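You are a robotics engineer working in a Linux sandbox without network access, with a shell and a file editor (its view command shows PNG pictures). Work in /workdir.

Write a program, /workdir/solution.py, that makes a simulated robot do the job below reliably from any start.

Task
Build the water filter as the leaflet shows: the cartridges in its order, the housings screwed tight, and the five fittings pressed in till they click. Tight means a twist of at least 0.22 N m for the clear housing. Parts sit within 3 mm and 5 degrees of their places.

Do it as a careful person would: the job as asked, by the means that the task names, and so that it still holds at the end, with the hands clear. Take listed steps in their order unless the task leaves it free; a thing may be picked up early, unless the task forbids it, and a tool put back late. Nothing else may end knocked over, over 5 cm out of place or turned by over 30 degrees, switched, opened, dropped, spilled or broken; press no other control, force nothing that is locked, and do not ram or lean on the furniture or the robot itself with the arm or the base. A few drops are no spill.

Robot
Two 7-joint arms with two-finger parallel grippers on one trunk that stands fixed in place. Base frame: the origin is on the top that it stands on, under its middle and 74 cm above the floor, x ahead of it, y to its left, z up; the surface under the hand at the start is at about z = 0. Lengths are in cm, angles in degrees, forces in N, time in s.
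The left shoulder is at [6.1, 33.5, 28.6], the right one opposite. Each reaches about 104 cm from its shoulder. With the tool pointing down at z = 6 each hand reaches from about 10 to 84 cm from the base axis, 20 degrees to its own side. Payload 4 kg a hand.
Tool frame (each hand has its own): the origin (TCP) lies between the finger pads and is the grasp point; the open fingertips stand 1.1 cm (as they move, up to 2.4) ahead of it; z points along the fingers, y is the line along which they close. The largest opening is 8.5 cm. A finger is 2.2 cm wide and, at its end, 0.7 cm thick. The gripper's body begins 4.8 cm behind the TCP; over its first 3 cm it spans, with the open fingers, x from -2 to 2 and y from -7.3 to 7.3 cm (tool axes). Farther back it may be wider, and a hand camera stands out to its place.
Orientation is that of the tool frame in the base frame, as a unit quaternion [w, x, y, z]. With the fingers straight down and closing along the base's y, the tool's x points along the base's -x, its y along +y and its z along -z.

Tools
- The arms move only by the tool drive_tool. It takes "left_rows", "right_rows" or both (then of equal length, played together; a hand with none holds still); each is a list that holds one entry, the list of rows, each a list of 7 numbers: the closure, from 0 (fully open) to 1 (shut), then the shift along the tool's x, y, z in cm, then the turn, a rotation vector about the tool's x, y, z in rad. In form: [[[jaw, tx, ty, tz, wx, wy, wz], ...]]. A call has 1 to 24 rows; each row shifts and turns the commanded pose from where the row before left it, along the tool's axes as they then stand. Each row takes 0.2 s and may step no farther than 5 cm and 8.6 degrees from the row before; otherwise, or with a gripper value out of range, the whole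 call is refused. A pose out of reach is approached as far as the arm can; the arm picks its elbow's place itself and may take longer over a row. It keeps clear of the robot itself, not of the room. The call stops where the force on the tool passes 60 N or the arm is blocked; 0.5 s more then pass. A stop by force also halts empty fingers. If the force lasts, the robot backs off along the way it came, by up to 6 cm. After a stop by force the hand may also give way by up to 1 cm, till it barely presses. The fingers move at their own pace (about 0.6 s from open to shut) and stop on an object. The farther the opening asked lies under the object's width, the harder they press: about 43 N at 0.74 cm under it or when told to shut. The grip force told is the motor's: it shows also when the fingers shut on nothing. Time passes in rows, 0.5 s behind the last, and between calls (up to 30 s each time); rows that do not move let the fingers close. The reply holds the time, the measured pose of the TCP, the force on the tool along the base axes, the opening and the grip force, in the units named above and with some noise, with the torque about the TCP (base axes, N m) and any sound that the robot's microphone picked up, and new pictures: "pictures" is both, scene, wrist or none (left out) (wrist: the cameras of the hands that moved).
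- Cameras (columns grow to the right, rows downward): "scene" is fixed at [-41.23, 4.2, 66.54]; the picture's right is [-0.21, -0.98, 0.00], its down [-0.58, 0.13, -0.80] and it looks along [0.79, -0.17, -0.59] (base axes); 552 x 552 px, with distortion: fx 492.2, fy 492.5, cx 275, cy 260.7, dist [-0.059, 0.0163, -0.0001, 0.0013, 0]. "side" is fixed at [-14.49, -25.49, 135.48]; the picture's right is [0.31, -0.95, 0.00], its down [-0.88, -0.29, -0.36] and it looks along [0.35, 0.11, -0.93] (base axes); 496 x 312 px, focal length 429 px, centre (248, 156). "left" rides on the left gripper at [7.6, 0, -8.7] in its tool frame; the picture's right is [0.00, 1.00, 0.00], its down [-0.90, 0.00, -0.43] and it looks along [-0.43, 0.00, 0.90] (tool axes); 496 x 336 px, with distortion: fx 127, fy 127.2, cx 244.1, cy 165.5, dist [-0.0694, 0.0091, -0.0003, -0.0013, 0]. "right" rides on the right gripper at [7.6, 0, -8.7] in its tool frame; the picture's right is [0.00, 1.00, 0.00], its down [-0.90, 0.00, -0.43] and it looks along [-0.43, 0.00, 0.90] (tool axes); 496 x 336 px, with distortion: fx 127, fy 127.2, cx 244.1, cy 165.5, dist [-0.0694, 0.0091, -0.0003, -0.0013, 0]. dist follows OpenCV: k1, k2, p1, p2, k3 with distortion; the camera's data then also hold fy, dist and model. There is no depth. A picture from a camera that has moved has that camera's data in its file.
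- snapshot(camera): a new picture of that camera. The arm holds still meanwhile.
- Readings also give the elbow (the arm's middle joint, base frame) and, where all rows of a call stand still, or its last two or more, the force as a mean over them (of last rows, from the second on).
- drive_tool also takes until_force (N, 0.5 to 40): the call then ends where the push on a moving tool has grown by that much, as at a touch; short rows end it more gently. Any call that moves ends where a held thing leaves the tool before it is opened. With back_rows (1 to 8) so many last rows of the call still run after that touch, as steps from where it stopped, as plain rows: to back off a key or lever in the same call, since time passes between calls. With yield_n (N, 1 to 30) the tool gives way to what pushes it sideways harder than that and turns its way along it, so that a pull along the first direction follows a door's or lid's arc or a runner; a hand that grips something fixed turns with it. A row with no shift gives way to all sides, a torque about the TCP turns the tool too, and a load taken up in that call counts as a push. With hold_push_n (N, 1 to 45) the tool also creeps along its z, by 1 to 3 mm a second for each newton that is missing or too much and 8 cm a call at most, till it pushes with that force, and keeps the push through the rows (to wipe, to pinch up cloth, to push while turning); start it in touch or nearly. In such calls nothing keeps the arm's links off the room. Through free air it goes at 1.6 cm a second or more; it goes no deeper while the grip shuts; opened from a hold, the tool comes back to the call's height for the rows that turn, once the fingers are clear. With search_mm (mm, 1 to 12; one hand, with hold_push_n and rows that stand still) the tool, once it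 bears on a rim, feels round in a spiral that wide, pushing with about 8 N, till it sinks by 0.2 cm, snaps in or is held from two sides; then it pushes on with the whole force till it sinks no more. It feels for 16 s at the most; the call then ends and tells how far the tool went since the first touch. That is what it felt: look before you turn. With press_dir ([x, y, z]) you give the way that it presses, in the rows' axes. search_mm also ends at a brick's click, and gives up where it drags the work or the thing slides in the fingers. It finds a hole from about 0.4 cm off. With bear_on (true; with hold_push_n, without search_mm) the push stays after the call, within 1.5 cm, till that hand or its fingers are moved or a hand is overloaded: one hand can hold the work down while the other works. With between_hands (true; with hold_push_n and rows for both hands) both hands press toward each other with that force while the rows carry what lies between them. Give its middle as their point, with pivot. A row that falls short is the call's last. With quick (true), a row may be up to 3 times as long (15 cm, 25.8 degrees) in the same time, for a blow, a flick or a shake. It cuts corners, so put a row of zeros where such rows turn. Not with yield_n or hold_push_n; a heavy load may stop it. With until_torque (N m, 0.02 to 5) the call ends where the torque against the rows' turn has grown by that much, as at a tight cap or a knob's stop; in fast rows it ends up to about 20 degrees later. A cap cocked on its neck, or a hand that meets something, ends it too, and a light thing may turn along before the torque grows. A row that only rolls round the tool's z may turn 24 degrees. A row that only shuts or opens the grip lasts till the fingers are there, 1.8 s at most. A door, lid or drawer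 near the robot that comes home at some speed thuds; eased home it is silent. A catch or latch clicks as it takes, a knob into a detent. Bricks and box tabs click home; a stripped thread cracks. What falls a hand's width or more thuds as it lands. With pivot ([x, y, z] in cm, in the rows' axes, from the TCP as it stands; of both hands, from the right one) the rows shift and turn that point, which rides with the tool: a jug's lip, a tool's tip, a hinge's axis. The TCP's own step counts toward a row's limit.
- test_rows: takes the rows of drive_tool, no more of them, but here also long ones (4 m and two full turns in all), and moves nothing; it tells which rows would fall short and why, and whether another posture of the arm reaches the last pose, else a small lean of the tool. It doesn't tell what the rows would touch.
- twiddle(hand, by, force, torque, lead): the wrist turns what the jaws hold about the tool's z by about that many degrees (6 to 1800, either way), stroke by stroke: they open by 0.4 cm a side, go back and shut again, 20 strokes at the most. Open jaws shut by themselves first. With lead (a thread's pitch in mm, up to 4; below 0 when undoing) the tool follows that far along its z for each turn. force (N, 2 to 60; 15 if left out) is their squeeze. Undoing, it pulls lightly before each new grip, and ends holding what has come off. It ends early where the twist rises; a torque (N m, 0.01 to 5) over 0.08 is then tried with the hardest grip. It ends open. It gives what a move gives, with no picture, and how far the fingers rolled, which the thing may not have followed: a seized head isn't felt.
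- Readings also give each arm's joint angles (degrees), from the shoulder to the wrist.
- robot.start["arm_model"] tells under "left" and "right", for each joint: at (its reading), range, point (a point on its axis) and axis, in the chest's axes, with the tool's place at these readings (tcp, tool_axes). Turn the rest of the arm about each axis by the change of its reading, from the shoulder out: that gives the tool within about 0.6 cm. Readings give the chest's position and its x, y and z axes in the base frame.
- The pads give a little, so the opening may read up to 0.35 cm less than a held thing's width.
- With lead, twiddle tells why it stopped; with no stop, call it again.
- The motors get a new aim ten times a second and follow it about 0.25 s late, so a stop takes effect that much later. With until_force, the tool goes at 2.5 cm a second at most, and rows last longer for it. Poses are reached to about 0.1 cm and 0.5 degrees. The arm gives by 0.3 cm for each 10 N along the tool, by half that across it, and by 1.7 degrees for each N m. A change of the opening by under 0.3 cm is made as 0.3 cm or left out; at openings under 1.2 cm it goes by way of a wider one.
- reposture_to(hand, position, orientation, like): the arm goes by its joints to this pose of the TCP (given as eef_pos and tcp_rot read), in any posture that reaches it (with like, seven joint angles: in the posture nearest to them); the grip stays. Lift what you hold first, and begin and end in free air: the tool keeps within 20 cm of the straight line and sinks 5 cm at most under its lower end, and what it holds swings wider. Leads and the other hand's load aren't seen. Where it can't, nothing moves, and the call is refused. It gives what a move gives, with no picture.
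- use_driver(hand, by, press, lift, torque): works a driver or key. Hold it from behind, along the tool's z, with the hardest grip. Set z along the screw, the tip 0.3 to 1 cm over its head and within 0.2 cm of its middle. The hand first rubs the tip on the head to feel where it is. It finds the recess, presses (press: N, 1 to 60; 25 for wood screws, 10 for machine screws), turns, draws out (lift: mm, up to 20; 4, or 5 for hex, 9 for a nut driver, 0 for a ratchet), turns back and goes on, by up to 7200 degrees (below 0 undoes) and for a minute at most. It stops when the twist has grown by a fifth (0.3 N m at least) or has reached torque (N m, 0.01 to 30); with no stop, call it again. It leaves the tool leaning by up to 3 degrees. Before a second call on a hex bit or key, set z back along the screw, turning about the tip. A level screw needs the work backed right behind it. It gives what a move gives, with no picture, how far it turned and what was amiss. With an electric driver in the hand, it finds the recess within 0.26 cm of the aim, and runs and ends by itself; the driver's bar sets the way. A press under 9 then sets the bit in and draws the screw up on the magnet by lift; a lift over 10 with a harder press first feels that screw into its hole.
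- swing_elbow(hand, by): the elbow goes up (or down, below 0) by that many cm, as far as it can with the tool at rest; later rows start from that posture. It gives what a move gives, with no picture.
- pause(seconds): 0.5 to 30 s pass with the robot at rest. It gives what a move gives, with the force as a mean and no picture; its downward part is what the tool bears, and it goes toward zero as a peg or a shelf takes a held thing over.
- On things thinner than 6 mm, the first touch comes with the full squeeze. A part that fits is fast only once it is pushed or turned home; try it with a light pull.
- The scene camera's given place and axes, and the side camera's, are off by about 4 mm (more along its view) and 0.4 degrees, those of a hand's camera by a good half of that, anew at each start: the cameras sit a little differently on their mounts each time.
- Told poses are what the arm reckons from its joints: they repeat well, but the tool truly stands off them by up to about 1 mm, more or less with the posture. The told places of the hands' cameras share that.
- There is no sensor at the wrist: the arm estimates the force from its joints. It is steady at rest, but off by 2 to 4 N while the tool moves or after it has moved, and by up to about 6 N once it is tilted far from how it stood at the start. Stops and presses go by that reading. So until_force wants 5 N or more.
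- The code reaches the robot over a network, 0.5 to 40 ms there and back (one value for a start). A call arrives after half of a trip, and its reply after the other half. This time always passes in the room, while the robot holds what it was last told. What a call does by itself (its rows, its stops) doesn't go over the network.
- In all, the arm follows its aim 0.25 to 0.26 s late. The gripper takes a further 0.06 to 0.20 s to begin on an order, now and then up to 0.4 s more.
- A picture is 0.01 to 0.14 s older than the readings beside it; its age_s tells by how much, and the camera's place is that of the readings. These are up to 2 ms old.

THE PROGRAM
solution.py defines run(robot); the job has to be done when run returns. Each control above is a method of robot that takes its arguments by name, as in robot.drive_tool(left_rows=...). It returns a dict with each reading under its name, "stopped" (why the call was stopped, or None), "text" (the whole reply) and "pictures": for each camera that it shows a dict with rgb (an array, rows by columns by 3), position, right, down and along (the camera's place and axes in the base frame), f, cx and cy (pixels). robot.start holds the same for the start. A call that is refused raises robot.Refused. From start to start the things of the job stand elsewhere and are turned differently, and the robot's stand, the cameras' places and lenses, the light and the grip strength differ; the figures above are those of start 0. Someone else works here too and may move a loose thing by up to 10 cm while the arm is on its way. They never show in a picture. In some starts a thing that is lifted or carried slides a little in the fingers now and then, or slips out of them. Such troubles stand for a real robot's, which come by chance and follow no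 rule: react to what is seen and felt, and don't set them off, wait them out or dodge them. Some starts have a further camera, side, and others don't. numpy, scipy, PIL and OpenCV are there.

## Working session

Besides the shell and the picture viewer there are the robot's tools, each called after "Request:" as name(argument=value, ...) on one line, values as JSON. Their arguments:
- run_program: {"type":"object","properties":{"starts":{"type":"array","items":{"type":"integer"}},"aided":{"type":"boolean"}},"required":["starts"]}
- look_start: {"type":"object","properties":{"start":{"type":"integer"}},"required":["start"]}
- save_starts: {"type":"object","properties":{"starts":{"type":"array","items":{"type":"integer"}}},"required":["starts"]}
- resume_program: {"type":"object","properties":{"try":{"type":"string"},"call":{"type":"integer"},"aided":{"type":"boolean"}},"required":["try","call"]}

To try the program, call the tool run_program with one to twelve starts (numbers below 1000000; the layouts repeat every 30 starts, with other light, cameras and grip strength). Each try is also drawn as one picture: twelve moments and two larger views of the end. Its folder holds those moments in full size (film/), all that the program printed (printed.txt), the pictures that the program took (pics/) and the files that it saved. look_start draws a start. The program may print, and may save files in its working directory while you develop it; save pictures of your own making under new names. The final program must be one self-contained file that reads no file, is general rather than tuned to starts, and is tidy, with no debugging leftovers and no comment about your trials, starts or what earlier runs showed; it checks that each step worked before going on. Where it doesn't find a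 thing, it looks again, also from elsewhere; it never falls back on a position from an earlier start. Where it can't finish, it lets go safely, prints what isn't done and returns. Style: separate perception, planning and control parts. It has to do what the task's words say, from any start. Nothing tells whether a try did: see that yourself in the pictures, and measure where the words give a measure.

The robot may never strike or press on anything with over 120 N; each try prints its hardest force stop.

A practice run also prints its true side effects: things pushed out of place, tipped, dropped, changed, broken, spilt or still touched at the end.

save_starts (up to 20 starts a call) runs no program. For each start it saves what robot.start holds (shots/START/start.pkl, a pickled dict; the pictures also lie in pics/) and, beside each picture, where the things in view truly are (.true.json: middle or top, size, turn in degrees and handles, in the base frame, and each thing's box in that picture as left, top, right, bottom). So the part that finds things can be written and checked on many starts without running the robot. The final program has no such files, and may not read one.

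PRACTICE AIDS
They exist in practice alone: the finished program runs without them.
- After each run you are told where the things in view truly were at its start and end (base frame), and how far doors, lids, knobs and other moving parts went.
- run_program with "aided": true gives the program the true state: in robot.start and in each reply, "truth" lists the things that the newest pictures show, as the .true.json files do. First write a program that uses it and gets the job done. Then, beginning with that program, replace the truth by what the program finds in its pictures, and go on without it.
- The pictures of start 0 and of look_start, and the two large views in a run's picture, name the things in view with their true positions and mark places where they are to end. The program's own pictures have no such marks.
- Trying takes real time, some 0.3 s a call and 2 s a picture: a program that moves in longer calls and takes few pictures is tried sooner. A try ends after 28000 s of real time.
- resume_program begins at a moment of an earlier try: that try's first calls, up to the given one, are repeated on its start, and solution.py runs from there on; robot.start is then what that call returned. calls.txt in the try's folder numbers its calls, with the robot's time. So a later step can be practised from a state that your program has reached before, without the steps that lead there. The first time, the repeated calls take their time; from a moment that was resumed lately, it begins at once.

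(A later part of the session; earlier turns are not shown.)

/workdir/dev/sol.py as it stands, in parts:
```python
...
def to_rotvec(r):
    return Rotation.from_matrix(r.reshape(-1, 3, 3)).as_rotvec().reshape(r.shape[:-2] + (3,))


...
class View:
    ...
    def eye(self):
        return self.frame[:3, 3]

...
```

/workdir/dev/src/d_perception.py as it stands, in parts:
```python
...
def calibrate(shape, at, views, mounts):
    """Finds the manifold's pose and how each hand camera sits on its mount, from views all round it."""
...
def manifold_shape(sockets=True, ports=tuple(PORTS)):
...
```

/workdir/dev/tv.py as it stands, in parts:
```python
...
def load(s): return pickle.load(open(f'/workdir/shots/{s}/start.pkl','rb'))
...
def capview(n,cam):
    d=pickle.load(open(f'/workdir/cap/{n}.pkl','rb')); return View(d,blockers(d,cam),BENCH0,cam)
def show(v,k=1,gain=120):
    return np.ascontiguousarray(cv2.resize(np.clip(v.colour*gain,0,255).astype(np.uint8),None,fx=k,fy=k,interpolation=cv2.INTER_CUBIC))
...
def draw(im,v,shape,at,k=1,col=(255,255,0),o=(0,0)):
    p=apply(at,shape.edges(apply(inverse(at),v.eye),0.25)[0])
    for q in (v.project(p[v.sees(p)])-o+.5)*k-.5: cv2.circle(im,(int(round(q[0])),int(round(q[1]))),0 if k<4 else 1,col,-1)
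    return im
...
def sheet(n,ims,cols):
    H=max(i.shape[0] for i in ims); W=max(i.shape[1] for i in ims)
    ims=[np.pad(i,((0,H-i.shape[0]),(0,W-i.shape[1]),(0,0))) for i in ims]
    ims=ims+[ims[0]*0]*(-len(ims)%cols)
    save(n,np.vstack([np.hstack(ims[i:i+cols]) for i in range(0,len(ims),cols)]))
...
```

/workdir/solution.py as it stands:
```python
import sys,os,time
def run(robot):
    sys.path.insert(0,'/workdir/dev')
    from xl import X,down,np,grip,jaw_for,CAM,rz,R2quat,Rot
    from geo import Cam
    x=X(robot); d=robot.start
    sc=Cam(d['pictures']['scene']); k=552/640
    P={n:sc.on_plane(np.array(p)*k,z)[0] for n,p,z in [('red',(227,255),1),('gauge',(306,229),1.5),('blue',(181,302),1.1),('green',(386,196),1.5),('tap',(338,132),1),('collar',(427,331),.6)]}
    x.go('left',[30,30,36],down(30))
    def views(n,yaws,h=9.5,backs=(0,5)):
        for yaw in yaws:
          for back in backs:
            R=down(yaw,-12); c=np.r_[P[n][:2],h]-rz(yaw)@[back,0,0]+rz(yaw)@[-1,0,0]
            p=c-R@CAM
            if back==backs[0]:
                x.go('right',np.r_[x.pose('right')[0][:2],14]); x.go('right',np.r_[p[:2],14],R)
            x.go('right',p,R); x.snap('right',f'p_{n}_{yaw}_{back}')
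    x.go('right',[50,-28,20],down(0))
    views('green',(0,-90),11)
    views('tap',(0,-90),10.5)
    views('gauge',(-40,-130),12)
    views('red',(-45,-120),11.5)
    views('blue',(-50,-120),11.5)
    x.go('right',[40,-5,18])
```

```bash
cd /workdir/dev; cat src/c_robot.py src/d_perception.py; cat tv.py build.py
```

```text
# The hand, in the tool's frame. Bodies are sets of balls: rows of x, y, z, radius.
FULL_OPENING, PAD_LENGTH, PAD_HALF_WIDTH = 8.5, 3.75, 1.1
CAMERA_AT = np.array([7.6, 0.0, -8.7])


def tip_reach(opening):
    """How far the fingertips stand ahead of the TCP."""
    return np.sqrt(5.7 ** 2 - (3.7 - (FULL_OPENING - opening) / 2) ** 2) - 3.24


def balls(xs, ys, zs, radius):
    points = np.stack(grid(xs, ys, zs), -1)
    return np.c_[points, np.full(len(points), radius)]


def strut(a, b, count, xs, radius):
    return np.concatenate([balls(xs, [y], [z], radius) for y, z in np.linspace(a, b, count)])


def finger_balls(opening):
    face, tip = opening / 2, tip_reach(opening)
    knee, heel = (face + 0.77, tip - 4.45), (face + 2.57, tip - 5.1)
    crank = (1 - opening / FULL_OPENING) * 0.8 - 0.12
    knuckle = (3.06 + 3.17 * np.cos(crank), -8.35 + 3.17 * np.sin(crank))
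    one = np.concatenate([
        balls([-0.75, 0, 0.75], [face + 0.36], tip - np.array([0.36, 1.1, 1.85]), 0.36),
        balls([-1.1, 1.1], [face, face + 0.7], [tip], 0.0),
        balls([-0.65, 0.65], [face + 0.68], tip - np.array([2.5, 3.4]), 0.68),
        strut(knee, heel, 3, [-1.25, 0, 1.25], 0.72),
        strut(heel, knuckle, 5, [-1.25, 0, 1.25], 0.72)[3:],
        strut((1.32, -7.75), knee, 6, [-1.25, 1.25], 0.7)[4:-2]])
    return np.concatenate([one, one * [1, -1, 1, 1]])


PALM = np.concatenate([
    balls([0], [-1, 1], [-6.7], 1.95), balls([0], [-2.6, 0, 2.6], [-8.3], 2.1),
    balls([-1.9, 1.9], [-1.2, 1.2], [-10.7], 1.9), balls([0], [0], [-12.2, -14.5], 4.0),
    balls([-4.4], [-1.3, 1.3], [-9.5, -11.0], 1.5), balls([6.6], [-3.0, 0, 3.0], [-15.6], 2.4)])
CAMERA_BODY = np.array([[8.4, 0, -10.1, 2.1], [5.5, 0, -11.8, 1.2]])


def hand_balls(opening):
    return np.concatenate([finger_balls(opening), PALM, CAMERA_BODY])


def moved(t, body):
    points = apply(t, body[:, :3])
    return np.concatenate([points, np.broadcast_to(body[:, 3:], points.shape[:-1] + (1,))], -1)


MAST = np.concatenate([
    balls([-1.5, 1.5], [-1.5, 1.5], [2.5], 4.2), balls([-8, -4, 0, 3, 5.2], [-1, 1], [8.0], 2.6),
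    np.c_[np.linspace((0, 0, 11), (-8, 0, 95), 22), np.full(22, 2.8)]])


class Arm:
    """Kinematics of one arm. All methods take stacks of joint vectors or poses."""

    LINKS = ((1, 0.0, 6.0), (2, 0.2, 5.2), (2, 0.38, 4.9), (2, 0.56, 4.9), (2, 0.76, 5.0), (3, 0.0, 6.6),
             (4, 0.28, 4.9), (4, 0.5, 4.4), (4, 0.73, 4.3), (5, 0.0, 5.6), (6, 0.2, 4.2), (6, 0.34, 4.0),
             (6, 0.46, 4.0))

    def __init__(self, model, chest):
        self.limits = np.radians(model["range"])
        self.points, self.axes = np.array(model["point"]) + chest, unit(np.array(model["axis"]))
        self.tool = pose(np.array(model["tcp"]) + chest,
                         Rotation.from_matrix(np.array(model["tool_axes"]).T).as_matrix())
        for i in range(6, -1, -1):
            back = about(self.axes[i], -np.radians(model["at"][i]))
            self.points[i:] = (self.points[i:] - self.points[i]) @ back.T + self.points[i]
            self.axes[i:] = self.axes[i:] @ back.T
            self.tool = turned(self.tool, back, self.points[i])
        self.shoulder = self.points[1]
        self.upper, self.fore, self.hand = np.diff(np.r_[self.points[1::2, 2], self.tool[2, 3]])
        self.column = balls(self.points[:1, 0], self.points[:1, 1], [2, 7, 12, 17, 22], 5.2)
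        self.radii = np.array([link[2] for link in self.LINKS])

    def _chain(self, q):
        rotation, shift = np.eye(3), np.zeros(3)
        points, axes = [], []
        for i in range(7):
            points.append(np.broadcast_to(rotation @ self.points[i] + shift, q.shape[:-1] + (3,)))
            rotation = rotation @ about(self.axes[i], q[..., i])
            shift = points[-1] - rotation @ self.points[i]
            axes.append(rotation @ self.axes[i])
        return np.stack(points, -2), np.stack(axes, -2), pose(shift, rotation) @ self.tool

    def forward(self, q):
        return self._chain(q)[2]

    def link_balls(self, q):
        points, _, tool = self._chain(q)
        stops = [points[..., 1, :], points[..., 3, :], points[..., 5, :], tool[..., :3, 3]]
        centres = np.stack([stops[(j - 1) // 2] * (1 - f) + stops[(j + 1) // 2] * f for j, f, _ in self.LINKS], -2)
        return np.concatenate([centres, np.broadcast_to(self.radii[:, None], centres.shape[:-1] + (1,))], -1)

    def body(self, q, opening):
        return np.concatenate([self.link_balls(q), moved(self.forward(q), hand_balls(opening))], -2)

    def follow(self, q, target, rounds=2):
        """The joints that reach the target with the least motion, as the robot picks them, and the miss."""
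        for _ in range(rounds):
            points, axes, tool = self._chain(q)
            e = target[..., :3, :3] @ np.swapaxes(tool[..., :3, :3], -1, -2)
            error = np.concatenate([(target - tool)[..., :3, 3] / 30,
                                    (e[..., [2, 0, 1], [1, 2, 0]] - e[..., [1, 2, 0], [2, 0, 1]]) / 2], -1)
            jt = np.concatenate([np.cross(axes, tool[..., None, :3, 3] - points) / 30, axes], -1)
            gram = np.swapaxes(jt, -1, -2) @ jt + 1e-3 * np.eye(6)
            q = q + (jt @ np.linalg.solve(gram, error[..., None]))[..., 0]
        return q, norm(error) * 30

    def wrist(self, tool):
        return tool[..., :3, 3] - self.hand * tool[..., :3, 2]

    def _elbow_axes(self, wrist):
        line = unit(wrist - self.shoulder)
        up = unit(EZ - line * line[..., 2:])
        return line, up, np.cross(up, line)

    def swivel(self, q):
        """How far the elbow is swung from its highest place about the line from shoulder to wrist."""
        points = self._chain(q)[0]
        _, up, side = self._elbow_axes(points[..., 5, :])
        elbow = points[..., 3, :] - self.shoulder
        return np.arctan2(dot(elbow, side), dot(elbow, up))

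    def solve(self, tool, swivel, back_shoulder=False, back_wrist=False):
        """Joints for a tool pose and a swivel, good to a degree or two."""
        def angles(m, flip):
            a = np.stack([np.arctan2(m[..., 1, 2], m[..., 0, 2]), np.arccos(np.clip(m[..., 2, 2], -1, 1)),
                          np.arctan2(m[..., 2, 1], -m[..., 2, 0])], -1)
            return a * [1, -1, 1] + [np.pi, 0, np.pi] if flip else a

        wrist = self.wrist(tool)
        line, up, side = self._elbow_axes(wrist)
        bend = np.arccos(np.clip((norm(wrist - self.shoulder) ** 2 - self.upper ** 2 - self.fore ** 2)
                                 / (2 * self.upper * self.fore), -1, 1))
        out = np.cos(swivel)[..., None] * up + np.sin(swivel)[..., None] * side
        rise = np.arctan2(self.fore * np.sin(bend), self.upper + self.fore * np.cos(bend))[..., None]
        z, y = np.cos(rise) * line + np.sin(rise) * out, np.cross(out, line)
        upper = np.stack([np.cross(y, z), y, z], -1)
        rest = np.swapaxes(upper @ about(EY, bend), -1, -2) @ tool[..., :3, :3] @ self.tool[:3, :3].T
        q = np.concatenate([angles(upper, back_shoulder), np.broadcast_to(bend, z.shape[:-1])[..., None],
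                            angles(rest, back_wrist)], -1)
        return wrap(q * np.sign(self.axes.sum(1)))

    def spare(self, q):
        """The least angle left to a joint's limit; the stretched elbow counts as a limit too."""
        room = np.minimum(q - self.limits[:, 0], self.limits[:, 1] - q)
        return np.minimum(room.min(-1), q[..., 3] - 14 * DEG)
# ======================================================================================
# Perception
# ======================================================================================

def ramp(x, low, high):
    return np.clip((x - low) / (high - low), 0, 1)


def sample(image, pixels):
    flat = np.clip(pixels, -9, 9999).reshape(1, -1, 2).astype(np.float32)
    if not flat.size:
        return np.zeros(pixels.shape[:-1] + image.shape[2:], np.float32)
    chunks = [cv2.remap(image, flat[:, i:i + 30000], None, cv2.INTER_LINEAR, borderMode=cv2.BORDER_REPLICATE)[0]
              for i in range(0, flat.shape[1], 30000)]
    return np.concatenate(chunks).reshape(pixels.shape[:-1] + image.shape[2:])


class View:
    """A picture with its camera, its colours measured against the bench and the robot masked out."""

    def __init__(self, picture, blockers, bench, camera=None):
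        self.camera = camera
        axes = np.array([picture["right"], picture["down"], picture["along"]]).T
        self.told = self.frame = pose(picture["position"], Rotation.from_matrix(axes).as_matrix())
        self.focal = np.array([picture["f"], picture.get("fy", picture["f"])])
        self.centre = np.array([picture["cx"], picture["cy"]])
        self.dist = np.array(picture.get("dist", np.zeros(5)), float)
        rgb = picture["rgb"].astype(np.float32)
        self.size = np.array(rgb.shape[1::-1])
        self.depth = self._depth_of(blockers)
        grey = sample(rgb, self.project(bench)[self.sees(bench)])
        self.colour = rgb / np.maximum(np.median(grey if len(grey) > 30 else rgb.reshape(-1, 3), 0), 20)
        self.features = {}

    @property
    def eye(self):
        return self.frame[:3, 3]

    def project(self, points):
        local = (points - self.eye) @ self.frame[:3, :3]
        z = np.maximum(local[..., 2], 0.25 * norm(local[..., :2]) + 1e-6)
        x, y = local[..., 0] / z, local[..., 1] / z
        k1, k2, p1, p2, k3 = self.dist
        r2 = x * x + y * y
        held = np.minimum(r2, 1.6 * dot(self.size / self.focal, self.size / self.focal) / 4)
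        gain = 1 + held * (k1 + held * (k2 + held * k3))
        return np.stack([x * gain + 2 * p1 * x * y + p2 * (r2 + 2 * x * x),
                         y * gain + p1 * (r2 + 2 * y * y) + 2 * p2 * x * y], -1) * self.focal + self.centre

    def rays(self, pixels):
        flat = cv2.undistortPointsIter(((pixels - self.centre) / self.focal).reshape(-1, 1, 2), np.eye(3),
                                       self.dist, None, None, (cv2.TERM_CRITERIA_COUNT, 15, 0))[:, 0]
        return unit(np.c_[flat, np.ones(len(flat))]) @ self.frame[:3, :3].T

    def _depth_of(self, blockers):
        width, height = (self.size + 2) // 3
        rows, columns = grid(np.arange(height) * 3.0 + 1, np.arange(width) * 3.0 + 1)
        rays = self.rays(np.c_[columns, rows]).astype(np.float32)
        depth = np.full(len(rays), 999, np.float32)
        for *centre, radius in blockers:
            line = np.array(centre) - self.eye
            if norm(line) > radius + 0.3:
                hit = rays @ unit(line).astype(np.float32) > np.sqrt(1 - (radius / norm(line)) ** 2)
                depth[hit] = np.minimum(depth[hit], norm(line))
        return cv2.erode(depth.reshape(height, width), np.ones((3, 3), np.uint8))

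    def sees(self, points, pixels=None):
        pixels = self.project(points) if pixels is None else pixels
        inside = ((pixels > 2) & (pixels < self.size - 3)).all(-1)
        cell = (np.clip(pixels, 0, self.size - 1) / 3).astype(int)
        return inside & (norm(points - self.eye) < self.depth[cell[..., 1], cell[..., 0]])

    def scale(self, points):
        """Pixels to the cm at these points."""
        return self.focal[0] / np.maximum(norm(points - self.eye), 1)

    def feature(self, name):
        """A map of how much each pixel looks like one thing: 0 to 1, or -1 to 1 for light against dark."""
        if name not in self.features:
            self.features[name] = self._feature(name).astype(np.float32)
        return self.features[name]

    def _feature(self, name):
        r, g, b = np.moveaxis(self.colour, -1, 0)
        light = (r + g + b) / 3
        soft = light + 0.25
        if name == "red":
            return ramp(np.minimum(r - 2 * g + b, r - b) / soft, 0.12, 0.5)
        if name == "green":
            return ramp((g - np.maximum(r, b)) / soft, 0.05, 0.25)
        if name == "blue":
            return ramp(np.minimum(b - r, 3 * (b - g)) / soft, 0.18, 0.45)
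        if name == "warm":
            return ramp((r - b) / soft, 0.25, 0.5) * (1 - self.feature("red"))
        plain = 1 - ramp(np.ptp(self.colour, axis=-1) / soft, 0.22, 0.45)
        if name == "white":
            return ramp(light, 1.15, 1.45) * plain
        if name == "black":
            return ramp(light, 0.72, 0.48) * plain
        if name == "dial":
            return self.feature("white") - self.feature("black")
        around = cv2.medianBlur(np.clip(light * 100, 0, 255).astype(np.uint8), 25) / np.float32(100)
        contrast = (light - around) / (around + 0.1) * plain
        if name == "relief":
            return np.clip(contrast / np.where(contrast > 0, 0.25, 0.5), -1, 1)
        return ramp(np.maximum(contrast, -0.5 * contrast), 0.12, 0.4)


def measure_edges(shape, at, view, reach):
    """For each edge point of the shape: its place, pixels per cm of motion, the offset found and its strength."""
    spacing = np.clip(2.5 / view.scale(at[:3, 3]), 0.25, 0.9)
    points, normals, behind, ahead = shape.edges(apply(inverse(at), view.eye), spacing)
    points, normals = apply(at, points), normals @ at[:3, :3].T
    seen = view.sees(points)
    points, normals, behind, ahead = points[seen], normals[seen], behind[seen], ahead[seen]
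    pixels = view.project(points)
    along = unit(view.project(points + 0.01 * np.cross(normals, unit(points - view.eye))) - pixels)
    across = along[:, ::-1] * [1, -1]
    rate = dot(view.project(points + 0.01 * normals) - pixels, across) / 0.01
    across *= np.sign(rate)[:, None]
    steps = np.arange(-reach - 1.25, reach + 1.3, 0.5)
    line = pixels[:, None] + steps[:, None] * across[:, None]
    profile = sum(sample(view.colour, line + side * along[:, None]) for side in (-0.7, 0, 0.7)) / 3
    change = profile[:, 3:] - profile[:, :-3]
    steps = steps[:-3] + 0.75
    hue = HUE[ahead] - HUE[behind]
    level = BRIGHTNESS[ahead] - BRIGHTNESS[behind]
    sign = np.where((level > 0).all(1), 1, 0) - np.where((level < 0).all(1), 1, 0)
    light = np.where(sign[:, None] == 0, np.abs(change.mean(-1)), sign[:, None] * change.mean(-1))
    response = np.maximum(np.where(norm(hue)[:, None] > 0.2, dot(change, unit(hue)[:, None]), light), 0)
    left, middle, right = response[:, :-2], response[:, 1:-1], response[:, 2:]
    merit = np.sqrt(middle) * np.exp(-(steps[1:-1] / reach) ** 2) * ((middle >= left) & (middle >= right))
    best = np.arange(len(points)), merit.argmax(1)
    left, middle, right = left[best], middle[best], right[best]
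    offset = steps[1:-1][best[1]] + np.clip(0.25 * (right - left) / (2 * middle - left - right + 1e-6), -0.3, 0.3)
    strength = ramp(middle, 0.02, 0.12) * (merit[best] > 0) * np.where((norm(hue) > 0.2) | (sign != 0), 1, 0.6)
    return points, normals * np.abs(rate)[:, None], offset, strength


def motion_rows(points, gradients, frame):
    """How each edge point's offset grows with a shift along and a turn about the frame's axes."""
    axes = frame[:3, :3]
    return np.c_[gradients @ axes, np.cross(points - frame[:3, 3], gradients) @ axes]


def nudge(frame, step):
    return frame @ pose(step[:3], from_rotvec(step[3:])) @ inverse(frame)


def robust_step(rows, offsets, weights, slack, spent, reach):
    """Least squares with outliers weighed down; slack is how far each unknown is expected to go."""
    prior = np.diag(1 / np.square(slack))
    step = np.zeros(rows.shape[1])
    for width in (reach, 0.6 * reach, 0.35 * reach, 0.25 * reach):
        w = weights / (1 + ((offsets - rows @ step) / width) ** 2) ** 2
        step = np.linalg.solve(rows.T @ (rows * w[:, None]) + prior, rows.T @ (w * offsets) - prior @ spent)
    return step


def fit(shape, at, views, slack, axes=np.eye(3), pivot=None, reaches=(4, 3, 2, 1.5)):
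    """Moves a shape until its edges lie on those of the pictures. Gives the pose and the share of edges met."""
    frame = pose(apply(at, shape.hull.mean(0)) if pivot is None else pivot, axes)
    spent, support = np.zeros(6), 0.0
    for reach in reaches:
        points, gradients, offsets, strengths = (
            np.concatenate(x) for x in zip(*(measure_edges(shape, at, view, reach) for view in views)))
        if len(points) < 8:
            return at, 0.0
        rows = motion_rows(points, gradients, frame)
        step = robust_step(rows, offsets, strengths, np.maximum(slack, 1e-4), spent, reach)
        motion = nudge(frame, step)
        at, frame, spent = motion @ at, pose(apply(motion, frame[:3, 3]), axes), spent + step
        support = float(np.mean(strengths * np.exp(-((offsets - rows @ step) / 0.8) ** 2)))
    return at, support


def calibrate(shape, at, views, mounts):
    """Finds the manifold's pose and how each hand camera sits on its mount, from views all round it."""
    names = list(mounts)
    slack = np.r_[[5, 5, 0.03, 1e-4, 1e-4, 1], np.tile([0.15] * 3 + [0.003] * 3, len(names))]
    spent = np.zeros(len(slack))
    for reach in (4, 3, 2, 1.5, 1.5):
        blocks = []
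        for view in views:
            view.frame = view.told @ mounts[view.camera]
            points, gradients, offsets, strengths = measure_edges(shape, at, view, reach)
            rows = np.zeros((len(points), len(slack)))
            first = 6 + 6 * names.index(view.camera)
            rows[:, :6] = motion_rows(points, gradients, at)
            rows[:, first:first + 6] = -motion_rows(points, gradients, view.frame)
            blocks.append((rows, offsets, 0.3 * strengths))
        step = robust_step(*(np.concatenate(x) for x in zip(*blocks)), slack, spent, reach)
        spent += step
        at = nudge(at, step[:6]) @ at
        for name, part in zip(names, step[6:].reshape(-1, 6)):
            mounts[name] = mounts[name] @ nudge(np.eye(4), part)
    for view in views:
        view.frame = view.told @ mounts[view.camera]
    return at


class Plan:
    """The pictures laid flat over a patch of the bench, height by height."""

    def __init__(self, views, low, high, cell):
        self.views, self.low, self.cell = views, np.array(low, float), cell
        xs, ys = (np.arange(a, b, cell) for a, b in zip(low, high))
        self.points = np.stack(np.meshgrid(xs, ys, [0.0], indexing="ij"), -1)[:, :, 0].astype(np.float32)
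        self.maps, self.layers = {}, {}

    def _maps(self, z):
        if z not in self.maps:
            points = self.points + np.float32(z * EZ)
            self.maps[z] = []
            for view in self.views:
                pixels = view.project(points)
                line = points - view.eye
                weight = view.sees(points, pixels) * (view.scale(points) * line[..., 2] / norm(line)) ** 2
                self.maps[z].append((cv2.convertMaps(np.clip(pixels, -9, 9999).astype(np.float32), None,
                                                     cv2.CV_16SC2), weight.astype(np.float16)))
        return self.maps[z]

    def coverage(self, z=0.0):
        return sum(weight.astype(np.float32) for _, weight in self._maps(z))

    def layer(self, feature, z):
        if (feature, z) not in self.layers:
            total = sum(cv2.remap(view.feature(feature), *maps, cv2.INTER_LINEAR) * weight
                        for view, (maps, weight) in zip(self.views, self._maps(z)))
            self.layers[feature, z] = total / (self.coverage(z) + 0.3)
        return self.layers[feature, z]

    def match(self, template, angle=0.0):
        """The score of a template (feature, height, points, weights)... turned by an angle, at each cell."""
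        score = np.zeros(self.points.shape[:2], np.float32)
        for feature, z, points, weights in template:
            cells = np.rint(points @ about(EZ, angle)[:2, :2].T / self.cell).astype(int)
            half = np.abs(cells).max()
            kernel = np.zeros((2 * half + 1,) * 2, np.float32)
            np.add.at(kernel, tuple((cells + half).T), weights)
            score += cv2.filter2D(self.layer(feature, z), -1, kernel, borderType=cv2.BORDER_CONSTANT)
        return score

    def best(self, template, angles):
        scores = np.full(self.points.shape[:2], -9, np.float32)
        chosen = np.zeros_like(scores)
        for angle in angles:
            score = self.match(template, angle)
            chosen[score > scores] = angle
            scores = np.maximum(score, scores)
        return scores, chosen

    def peaks(self, scores, count, apart, least):
        scores, found = scores.copy(), []
        while len(found) < count and scores.max() > least:
            cell = np.unravel_index(scores.argmax(), scores.shape)
            found.append(cell)
            scores[norm(self.points - self.points[cell]) < apart] = -9
        return found


def patch(feature, z, points, weight):
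    points = np.asarray(points, float).reshape(-1, 2)
    return feature, z, points, np.full(len(points), weight / len(points))


def box_points(low, high, step):
    return np.stack(grid(*(np.arange(a + step / 2, b, step) for a, b in zip(low[:2], high[:2]))), -1)


def frame_points(low, high, width, step):
    points = box_points(low[:2] - width, high[:2] + width, step)
    return points[((points < low[:2]) | (points > high[:2])).any(1)]


def manifold_shape(sockets=True, ports=tuple(PORTS)):
    drums = [drum(PLATE_TOP, PORT_TOP, 1.05, PORT_LOOKS[name], at=PORTS[name], bore=0.56, inside="black")
             for name in ports if name != "tap"]
    if "tap" in ports:
        drums.append(drum(PLATE_TOP, PORT_TOP, 1.05, "none", at=PORTS["tap"], bore=0.56, inside="black"))
    for at in SOCKETS if sockets else ():
        drums += [drum(PLATE_TOP, SOCKET_TOP, 2.45, "none", at=at, bore=2.17, inside="soot"),
                  drum(PLATE_TOP, PLATE_TOP + 0.01, 2.17, "soot", at=at),
                  drum(PLATE_TOP, PIN_TOP, 0.39, "soot", "white", at=at)]
    return Shape(drums)


def find_manifold(views):
    """The white plate with its coloured ports. Gives its pose and a score of up to about 1."""
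    plan = Plan(views, (-15, -75), (85, 75), 0.8)
    spot = box_points((-0.8, -0.8), (0.8, 0.8), 0.8)
    template = [patch("white", PLATE_TOP, box_points(PLATE_LOW, PLATE_HIGH, 0.8), 0.8),
                patch("white", PLATE_TOP, frame_points(PLATE_LOW, PLATE_HIGH, 3, 0.8), -0.8)]
    template += [patch(PORT_LOOKS[name], 3.0, spot + PORTS[name], 0.2) for name in ("plug", "knob", "connector")]
    scores, angles = plan.best(template, np.arange(0, 360, 3) * DEG)
    cell = np.unravel_index(scores.argmax(), scores.shape)
    at = pose(plan.points[cell], about(EZ, angles[cell]))
    at, _ = fit(manifold_shape(), at, views, [2, 2, 0, 0, 0, 0.05], reaches=(4, 3, 2))
    return at, float(scores[cell])
import pickle,numpy as np,cv2,time,json,glob
import sol
from sol import *
np.set_printoptions(precision=2,suppress=True,linewidth=200)
def load(s): return pickle.load(open(f'/workdir/shots/{s}/start.pkl','rb'))
D0=load(0)
ARMS={h:Arm(D0['arm_model'][h],np.array(D0['chest position'])) for h in HANDS}
BENCH0=np.c_[box_points((0,-50),(56,50),2.),np.zeros(28*50)]
def toolpose(d,h):
    q=d[h+'_tcp_rot']; return pose(d[h+'_eef_pos'],Rotation.from_quat([*q[1:],q[0]]).as_matrix())
def blockers(d,cam):
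    out=[MAST]
    for h in HANDS:
        q=np.radians(d[h+'_joint angles']); w=min(8.5,d[h+'_gripper_width'])
        hb=hand_balls(w) if h!=cam else np.concatenate([finger_balls(w),PALM])
        out+=[ARMS[h].column,ARMS[h].link_balls(q),moved(toolpose(d,h),hb)]
    return np.concatenate(out)
def startviews(s):
    d=load(s); return {c:View(p,blockers(d,c),BENCH0,c) for c,p in d['pictures'].items()}
def capview(n,cam):
    d=pickle.load(open(f'/workdir/cap/{n}.pkl','rb')); return View(d,blockers(d,cam),BENCH0,cam)
def show(v,k=1,gain=120):
    return np.ascontiguousarray(cv2.resize(np.clip(v.colour*gain,0,255).astype(np.uint8),None,fx=k,fy=k,interpolation=cv2.INTER_CUBIC))
def masked(v,k=1):
    im=show(v,k); m=cv2.resize((v.depth<900).astype(np.uint8),None,fx=3*k,fy=3*k,interpolation=cv2.INTER_NEAREST)[:im.shape[0],:im.shape[1]]>0
    im[m]=im[m]*0.6+np.array([0,90,0]); return im
def draw(im,v,shape,at,k=1,col=(255,255,0),o=(0,0)):
    p=apply(at,shape.edges(apply(inverse(at),v.eye),0.25)[0])
    for q in (v.project(p[v.sees(p)])-o+.5)*k-.5: cv2.circle(im,(int(round(q[0])),int(round(q[1]))),0 if k<4 else 1,col,-1)
    return im
def crop(v,shape,at,size=400,pad=1.3,extra=()):
    px=v.project(apply(at,shape.hull)); c=(px.max(0)+px.min(0))/2; r=min(np.ptp(px,axis=0).max()/2*pad+3,200); k=size/(2*r); o=c-r
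    im=cv2.warpAffine(np.clip(v.colour*120,0,255).astype(np.uint8),np.array([[k,0,(-o[0]+.5)*k-.5],[0,k,(-o[1]+.5)*k-.5]]),(size,size),flags=cv2.INTER_CUBIC)
    for a,col in extra: draw(im,v,shape,a,k,col,o)
    return draw(im,v,shape,at,k,o=o)
def save(n,im): cv2.imwrite(f'/workdir/v/{n}.png',im[:,:,::-1])
def sheet(n,ims,cols):
    H=max(i.shape[0] for i in ims); W=max(i.shape[1] for i in ims)
    ims=[np.pad(i,((0,H-i.shape[0]),(0,W-i.shape[1]),(0,0))) for i in ims]
    ims=ims+[ims[0]*0]*(-len(ims)%cols)
    save(n,np.vstack([np.hstack(ims[i:i+cols]) for i in range(0,len(ims),cols)]))
def label(im,t,y=16): cv2.putText(im,t,(3,y),0,.5,(0,0,0),3); cv2.putText(im,t,(3,y),0,.5,(255,255,0),1); return im
def truth(s):
    th={}
    for f in glob.glob(f'/workdir/shots/{s%30}/pics/*.true.json'):
        for t in json.load(open(f))['things']: th[(t['name'],tuple(t['centre']))]=t
    return list(th.values())
import glob,sys
src='\n\n'.join(open(f).read().rstrip()+'\n' for f in sorted(glob.glob('/workdir/dev/src/*.py')))
open('/workdir/dev/sol.py','w').write(src)
if len(sys.argv)>1:
    extra='' if sys.argv[1]=='final' else '\n\n'+open(sys.argv[1]).read()
    open('/workdir/solution.py','w').write(src+extra)
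```

View /workdir/start0/pics/000_scene.png

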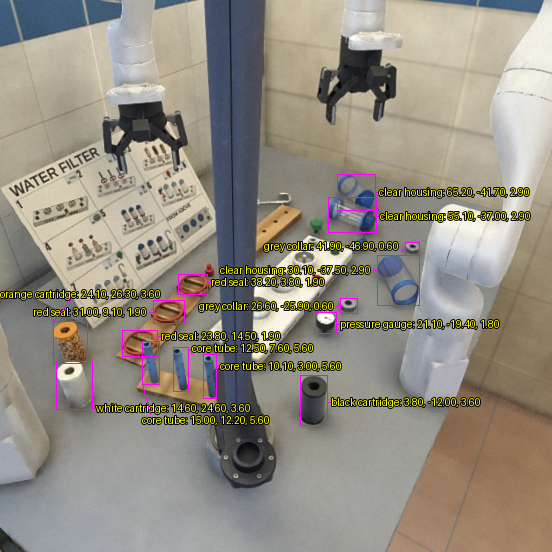

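```bash
cd /workdir/dev; cat xl.py rect.py; ls ../cap ../runs; cat ../solution.py | head -60; cat ../shots/0/pics/000_scene.true.json | head -c 2500
```

```text
"""exploration helpers"""
import numpy as np, pickle, cv2, json, os
from scipy.spatial.transform import Rotation as Rot
def quat2R(q): return Rot.from_quat([q[1],q[2],q[3],q[0]]).as_matrix()
def R2quat(R):
    q=Rot.from_matrix(R).as_quat(); return [float(q[3]),float(q[0]),float(q[1]),float(q[2])]
DOWN=np.diag([-1.,1,-1])
def rz(a): return Rot.from_euler('z',a,degrees=True).as_matrix()
def ry(a): return Rot.from_euler('y',a,degrees=True).as_matrix()
def rx(a): return Rot.from_euler('x',a,degrees=True).as_matrix()
def down(yaw,pitch=0): return rz(yaw)@DOWN@ry(pitch)
CAM=np.array([7.6,0,-8.7]); ALONG=np.array([-0.43,0,0.903])
class X:
    def __init__(s,robot):
        s.r=robot; s.last=robot.start; s.jaw={'left':0.,'right':0.}; s.n=0; s.log=[]
    def pose(s,h): return np.array(s.last[h+'_eef_pos']),quat2R(s.last[h+'_tcp_rot'])
    def rows(s,h,p,R,jaw=None,step=4.8,astep=8.3):
        p0,R0=s.pose(h); p=np.array(p,float)
        rv=Rot.from_matrix(R0.T@R).as_rotvec()
        n=int(max(1,np.ceil(np.linalg.norm(p-p0)/step),np.ceil(np.degrees(np.linalg.norm(rv))/astep)))
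        out=[];Rc=R0
        for i in range(n):
            out.append([s.jaw[h] if jaw is None else jaw]+list(map(float,Rc.T@(p-p0)/n))+list(map(float,rv/n)))
            Rc=Rc@Rot.from_rotvec(rv/n).as_matrix()
        return out
    def drive(s,h,rows,**k):
        s.jaw[h]=rows[-1][0]
        s.last=s.r.drive_tool(**{h+'_rows':[rows]},**k); return s.last
    def go(s,h,p,R=None,jaw=None,step=4.8,astep=8.3,**k):
        if R is None: R=s.pose(h)[1]
        rows=s.rows(h,p,R,jaw,step,astep)
        while rows:
            r=s.drive(h,rows[:24],**k); rows=rows[24:]
            if r['stopped']: print('STOP',r['stopped']); break
        p1,R1=s.pose(h)
        print('go',h,np.round(p,2),'err',np.round(p1-p,2),'ang %.2f'%np.degrees(Rot.from_matrix(R1.T@R).magnitude()),'F',r[h+'_force'],'q',r[h+'_joint angles'],'t',r['t'])
        return r
    def snap(s,cam,name):
        r=s.r.snapshot(camera=cam)
        p=dict(r['pictures'][cam]); p['truth']=r.get('truth')
        for k in s.last:
            if k.startswith(('left','right')): p[k]=r.get(k,s.last[k])
        pickle.dump(p,open(f'/workdir/cap/{name}.pkl','wb')); return r
    def look(s,h,target,dist,yaw,pitch,name):
        R=down(yaw,pitch); p=np.array(target,float)-R@(CAM+ALONG*dist)
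        s.go(h,p,R); return s.snap(h,name)
def grip(x,h,jaw,n=2):
    r=x.drive(h,[[jaw,0,0,0,0,0,0]]*n); print('grip',h,jaw,r[h+'_gripper_width'],r[h+'_grip_force'],r[h+'_eef_pos'],r['stopped']); return r
def jaw_for(w): return float(np.clip(1-w/8.5,0,1))
from geo import *
def cap(n): return Cam(pickle.load(open(f'/workdir/cap/{n}.pkl','rb')))
def rect(c,o,ex,ey,w,h,ppc):
    U,V=np.meshgrid(np.arange(0,w,1/ppc),np.arange(0,h,1/ppc))
    P=o+U[...,None]*ex+V[...,None]*ey
    uv=c.project(P).astype(np.float32)
    return cv2.remap(c.rgb,uv[...,0],uv[...,1],cv2.INTER_CUBIC)
def save(n,im): cv2.imwrite(f'/workdir/v/{n}.png',im[:,:,::-1])
def grid(im,ppc,col=(255,255,0)):
    im=np.ascontiguousarray(im)
    for a in range(0,im.shape[0],ppc):
        for b in range(0,im.shape[1],ppc): cv2.circle(im,(b,a),1,col,-1)
    return im
def face(c,P,size,ppc):
    """plane through P square to the line of sight, vertical kept upright"""
    d=(P-c.pos)/np.linalg.norm(P-c.pos); ex=np.cross(d,[0,0,1.]); ex/=np.linalg.norm(ex); ey=np.cross(d,ex)
    return grid(rect(c,P-(ex+ey)*size/2,ex,ey,size,size,ppc),ppc)
def top(c,P,size,ppc,yaw=0):
    ex=np.array([np.cos(np.radians(yaw)),np.sin(np.radians(yaw)),0]); ey=np.cross(ex,[0,0,1.])
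    return grid(rect(c,P-(ex+ey)*size/2,ex,ey,size,size,ppc),ppc)
def sheet(n,ims,cols):
    ims=ims+[ims[0]*0]*(-len(ims)%cols)
    save(n,np.vstack([np.hstack(ims[i:i+cols]) for i in range(0,len(ims),cols)]))
../cap:
a0.pkl
base-14.pkl
base-7.pkl
base0.pkl
base14.pkl
base7.pkl
blue_above.pkl
blue_held.pkl
blue_pre.pkl
blue_v0.pkl
blue_v1.pkl
collar_above.pkl
collar_held.pkl
collar_pre.pkl
collar_v0.pkl
collar_v1.pkl
gauge_above.pkl
gauge_held.pkl
gauge_pre.pkl
gauge_v0.pkl
gauge_v1.pkl
green_above.pkl
green_held.pkl
green_pre.pkl
green_v0.pkl
green_v1.pkl
hand0.pkl
hand180.pkl
hand90.pkl
hand90c.pkl
hand90h.pkl
jaw0.pkl
jaw1.pkl
jaw2.pkl
jaw3.pkl
jaw4.pkl
jaw5.pkl
jaw6.pkl
jaw7.pkl
jaw8.5.pkl
leaf0.pkl
leaf1.pkl
leaf2.pkl
leaf3.pkl
leaf4.pkl
leaf5.pkl
leaf6.pkl
leaf7.pkl
leaf8.pkl
p_blue_-120_0.pkl
p_blue_-120_5.pkl
p_blue_-50_0.pkl
p_blue_-50_5.pkl
p_gauge_-130_0.pkl
p_gauge_-130_5.pkl
p_gauge_-40_0.pkl
p_gauge_-40_5.pkl
p_green_-90_0.pkl
p_green_-90_5.pkl
p_green_0_0.pkl
p_green_0_5.pkl
p_red_-120_0.pkl
p_red_-120_5.pkl
p_red_-45_0.pkl
p_red_-45_5.pkl
p_tap_-90_0.pkl
p_tap_-90_5.pkl
p_tap_0_0.pkl
p_tap_0_5.pkl
sc0.pkl

../runs:
003_start0
004_start0
005_start0
006_start3
007_start2
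007_start3
007_start4
008_start6
import sys,os,time
def run(robot):
    sys.path.insert(0,'/workdir/dev')
    from xl import X,down,np,grip,jaw_for,CAM,rz,R2quat,Rot
    from geo import Cam
    x=X(robot); d=robot.start
    sc=Cam(d['pictures']['scene']); k=552/640
    P={n:sc.on_plane(np.array(p)*k,z)[0] for n,p,z in [('red',(227,255),1),('gauge',(306,229),1.5),('blue',(181,302),1.1),('green',(386,196),1.5),('tap',(338,132),1),('collar',(427,331),.6)]}
    x.go('left',[30,30,36],down(30))
    def views(n,yaws,h=9.5,backs=(0,5)):
        for yaw in yaws:
          for back in backs:
            R=down(yaw,-12); c=np.r_[P[n][:2],h]-rz(yaw)@[back,0,0]+rz(yaw)@[-1,0,0]
            p=c-R@CAM
            if back==backs[0]:
                x.go('right',np.r_[x.pose('right')[0][:2],14]); x.go('right',np.r_[p[:2],14],R)
            x.go('right',p,R); x.snap('right',f'p_{n}_{yaw}_{back}')
    x.go('right',[50,-28,20],down(0))
    views('green',(0,-90),11)
    views('tap',(0,-90),10.5)
    views('gauge',(-40,-130),12)
    views('red',(-45,-120),11.5)
    views('blue',(-50,-120),11.5)
    x.go('right',[40,-5,18])
{"time_s": 0.0, "things": [{"name": "red seal", "centre": [23.8, 14.5, 1.9], "size": [6.0, 6.0, 0.5], "yaw": -37.0, "tilt": 0, "foot_top_z": [1.6, 2.1], "box": [122, 330, 157, 356]}, {"name": "core tube", "centre": [10.1, 3.0, 5.6], "size": [1.4, 1.3, 8.8], "yaw": -28.0, "tilt": 0, "foot_top_z": [1.2, 10.0], "box": [203, 354, 216, 398]}, {"name": "white cartridge", "centre": [14.6, 24.6, 3.6], "size": [3.9, 3.8, 7.2], "yaw": 178.0, "tilt": 0, "foot_top_z": [0.0, 7.2], "box": [56, 361, 92, 409]}, {"name": "grey collar", "centre": [26.6, -25.9, 0.6], "size": [3.1, 3.1, 1.2], "yaw": -165.0, "tilt": 0, "foot_top_z": [0.0, 1.2], "box": [340, 298, 357, 313]}, {"name": "red seal",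 "centre": [31.0, 9.1, 1.9], "size": [6.0, 6.0, 0.5], "yaw": -37.0, "tilt": 0, "foot_top_z": [1.6, 2.1], "box": [153, 300, 184, 323]}, {"name": "core tube", "centre": [12.5, 7.6, 5.6], "size": [1.4, 1.3, 8.8], "yaw": -28.0, "tilt": 0, "foot_top_z": [1.2, 10.0], "box": [173, 347, 188, 391]}, {"name": "black cartridge", "centre": [3.8, -12.0, 3.6], "size": [3.9, 3.8, 7.2], "yaw": -74.0, "tilt": 0, "foot_top_z": [0.0, 7.2], "box": [300, 375, 327, 425]}, {"name": "grey collar", "centre": [36.0, -50.5, 0.6], "size": [3.1, 3.1, 1.2], "yaw": 177.0, "tilt": 0, "foot_top_z": [0.0, 1.2]}, {"name": "red seal", "centre": [38.2, 3.8, 1.9], "size": [6.0, 6.0, 0.5], "yaw": -37.0, "tilt": 0, "foot_top_z": [1.6, 2.1], "box": [178, 274, 207, 294]}, {"name": "core tube", "centre": [15.0, 12.2, 5.6], "size": [1.4, 1.3, 8.8], "yaw": -28.0, "tilt": 0, "foot_top_z": [1.2, 10.0], "box": [142, 341, 159, 384]}, {"name": "orange cartridge", "centre": [24.1, 26.3, 3.6], "size": [3.9, 3.8, 7.2], "yaw": 155.0, "tilt": 0, "foot_top_z": [0.0, 7.2], "box": [53, 321, 87, 363]}, {"name": "grey collar", "centre": [41.9, -46.9, 0.6], "size": [3.1, 3.1, 1.2], "yaw": 145.0, "tilt": 0, "foot_top_z": [0.0, 1.2], "box": [405, 242, 419, 255]}, {"name": "clear housing", "centre": [55.1, -37.0, 2.9], "size": [5.8, 5.8, 11.0], "yaw": -141.0, "tilt": 90, "foot_top_z": [0.0, 5.8], "box": [328, 197, 376, 232]}, {"name": "clear housing", "centre": [30.1, -37.5, 2.9], "size": [5.8, 5.8, 11.0], "yaw": -3.0, "tilt": 90, "foot_top_z": [0.0, 5.8], "box": [377, 255, 419, 305]}, {"name": "clear housing", "centre": [65.2, -41.7, 2.9], "size": [5.8, 5.8, 11.0], "yaw": -169.0, "tilt": 90, "foot_top_z": [0.0, 5.8], "box": [337, 174, 375, 210]}, {"name": "pressure gauge", "centre": [21.1, -19.4, 1.8], "size": [3.6, 3.6, 3.6], "yaw":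 -1.0, "tilt": 0
```

```bash
cd /workdir/dev; python3 build.py; cat > t1.py <<'E'
from tv import *
M=pickle.load(open('manif.pkl','rb'))
print(type(M), M[0])
at=M[0] if not isinstance(M[0],tuple) else M[0][0]
vs=[capview(f'base{i}','left') for i in (-14,-7,0,7,14)]
for v in vs: print(v.eye, v.frame[:3,2])
sh=manifold_shape()
mounts={'left':np.eye(4)}
t=time.time()
at2=calibrate(sh,at,vs,mounts); print(time.time()-t)
print(at2, mounts['left'][:3,3], np.degrees(to_rotvec(mounts['left'][:3,:3])))
ims=[]
for v in vs[::2]:
    im=draw(show(v,3),v,sh,at2,3); ims.append(im[150:750,100:1400])
sheet('cal',ims,1)
E
python3 t1.py
```

```text
<class 'dict'> [[  0.7    0.72  -0.    32.84]
 [ -0.72   0.7    0.   -13.57]
 [  0.     0.     1.    -0.  ]
 [  0.     0.     0.     1.  ]]
[16.68 -9.74 18.28] [ 0.29  0.32 -0.9 ]
[ 22.09 -14.47  18.31] [ 0.28  0.32 -0.9 ]
[ 27.3  -19.06  18.38] [ 0.28  0.32 -0.9 ]
[ 32.42 -23.65  18.4 ] [ 0.29  0.32 -0.9 ]
[ 37.75 -28.32  18.26] [ 0.29  0.32 -0.9 ]
0.22709894180297852
[[  0.7    0.71   0.    33.02]
 [ -0.71   0.7   -0.   -13.73]
 [ -0.     0.     1.     0.  ]
 [  0.     0.     0.     1.  ]] [ 0.   -0.03  0.06] [ 0.02 -0.13 -0.09]
```

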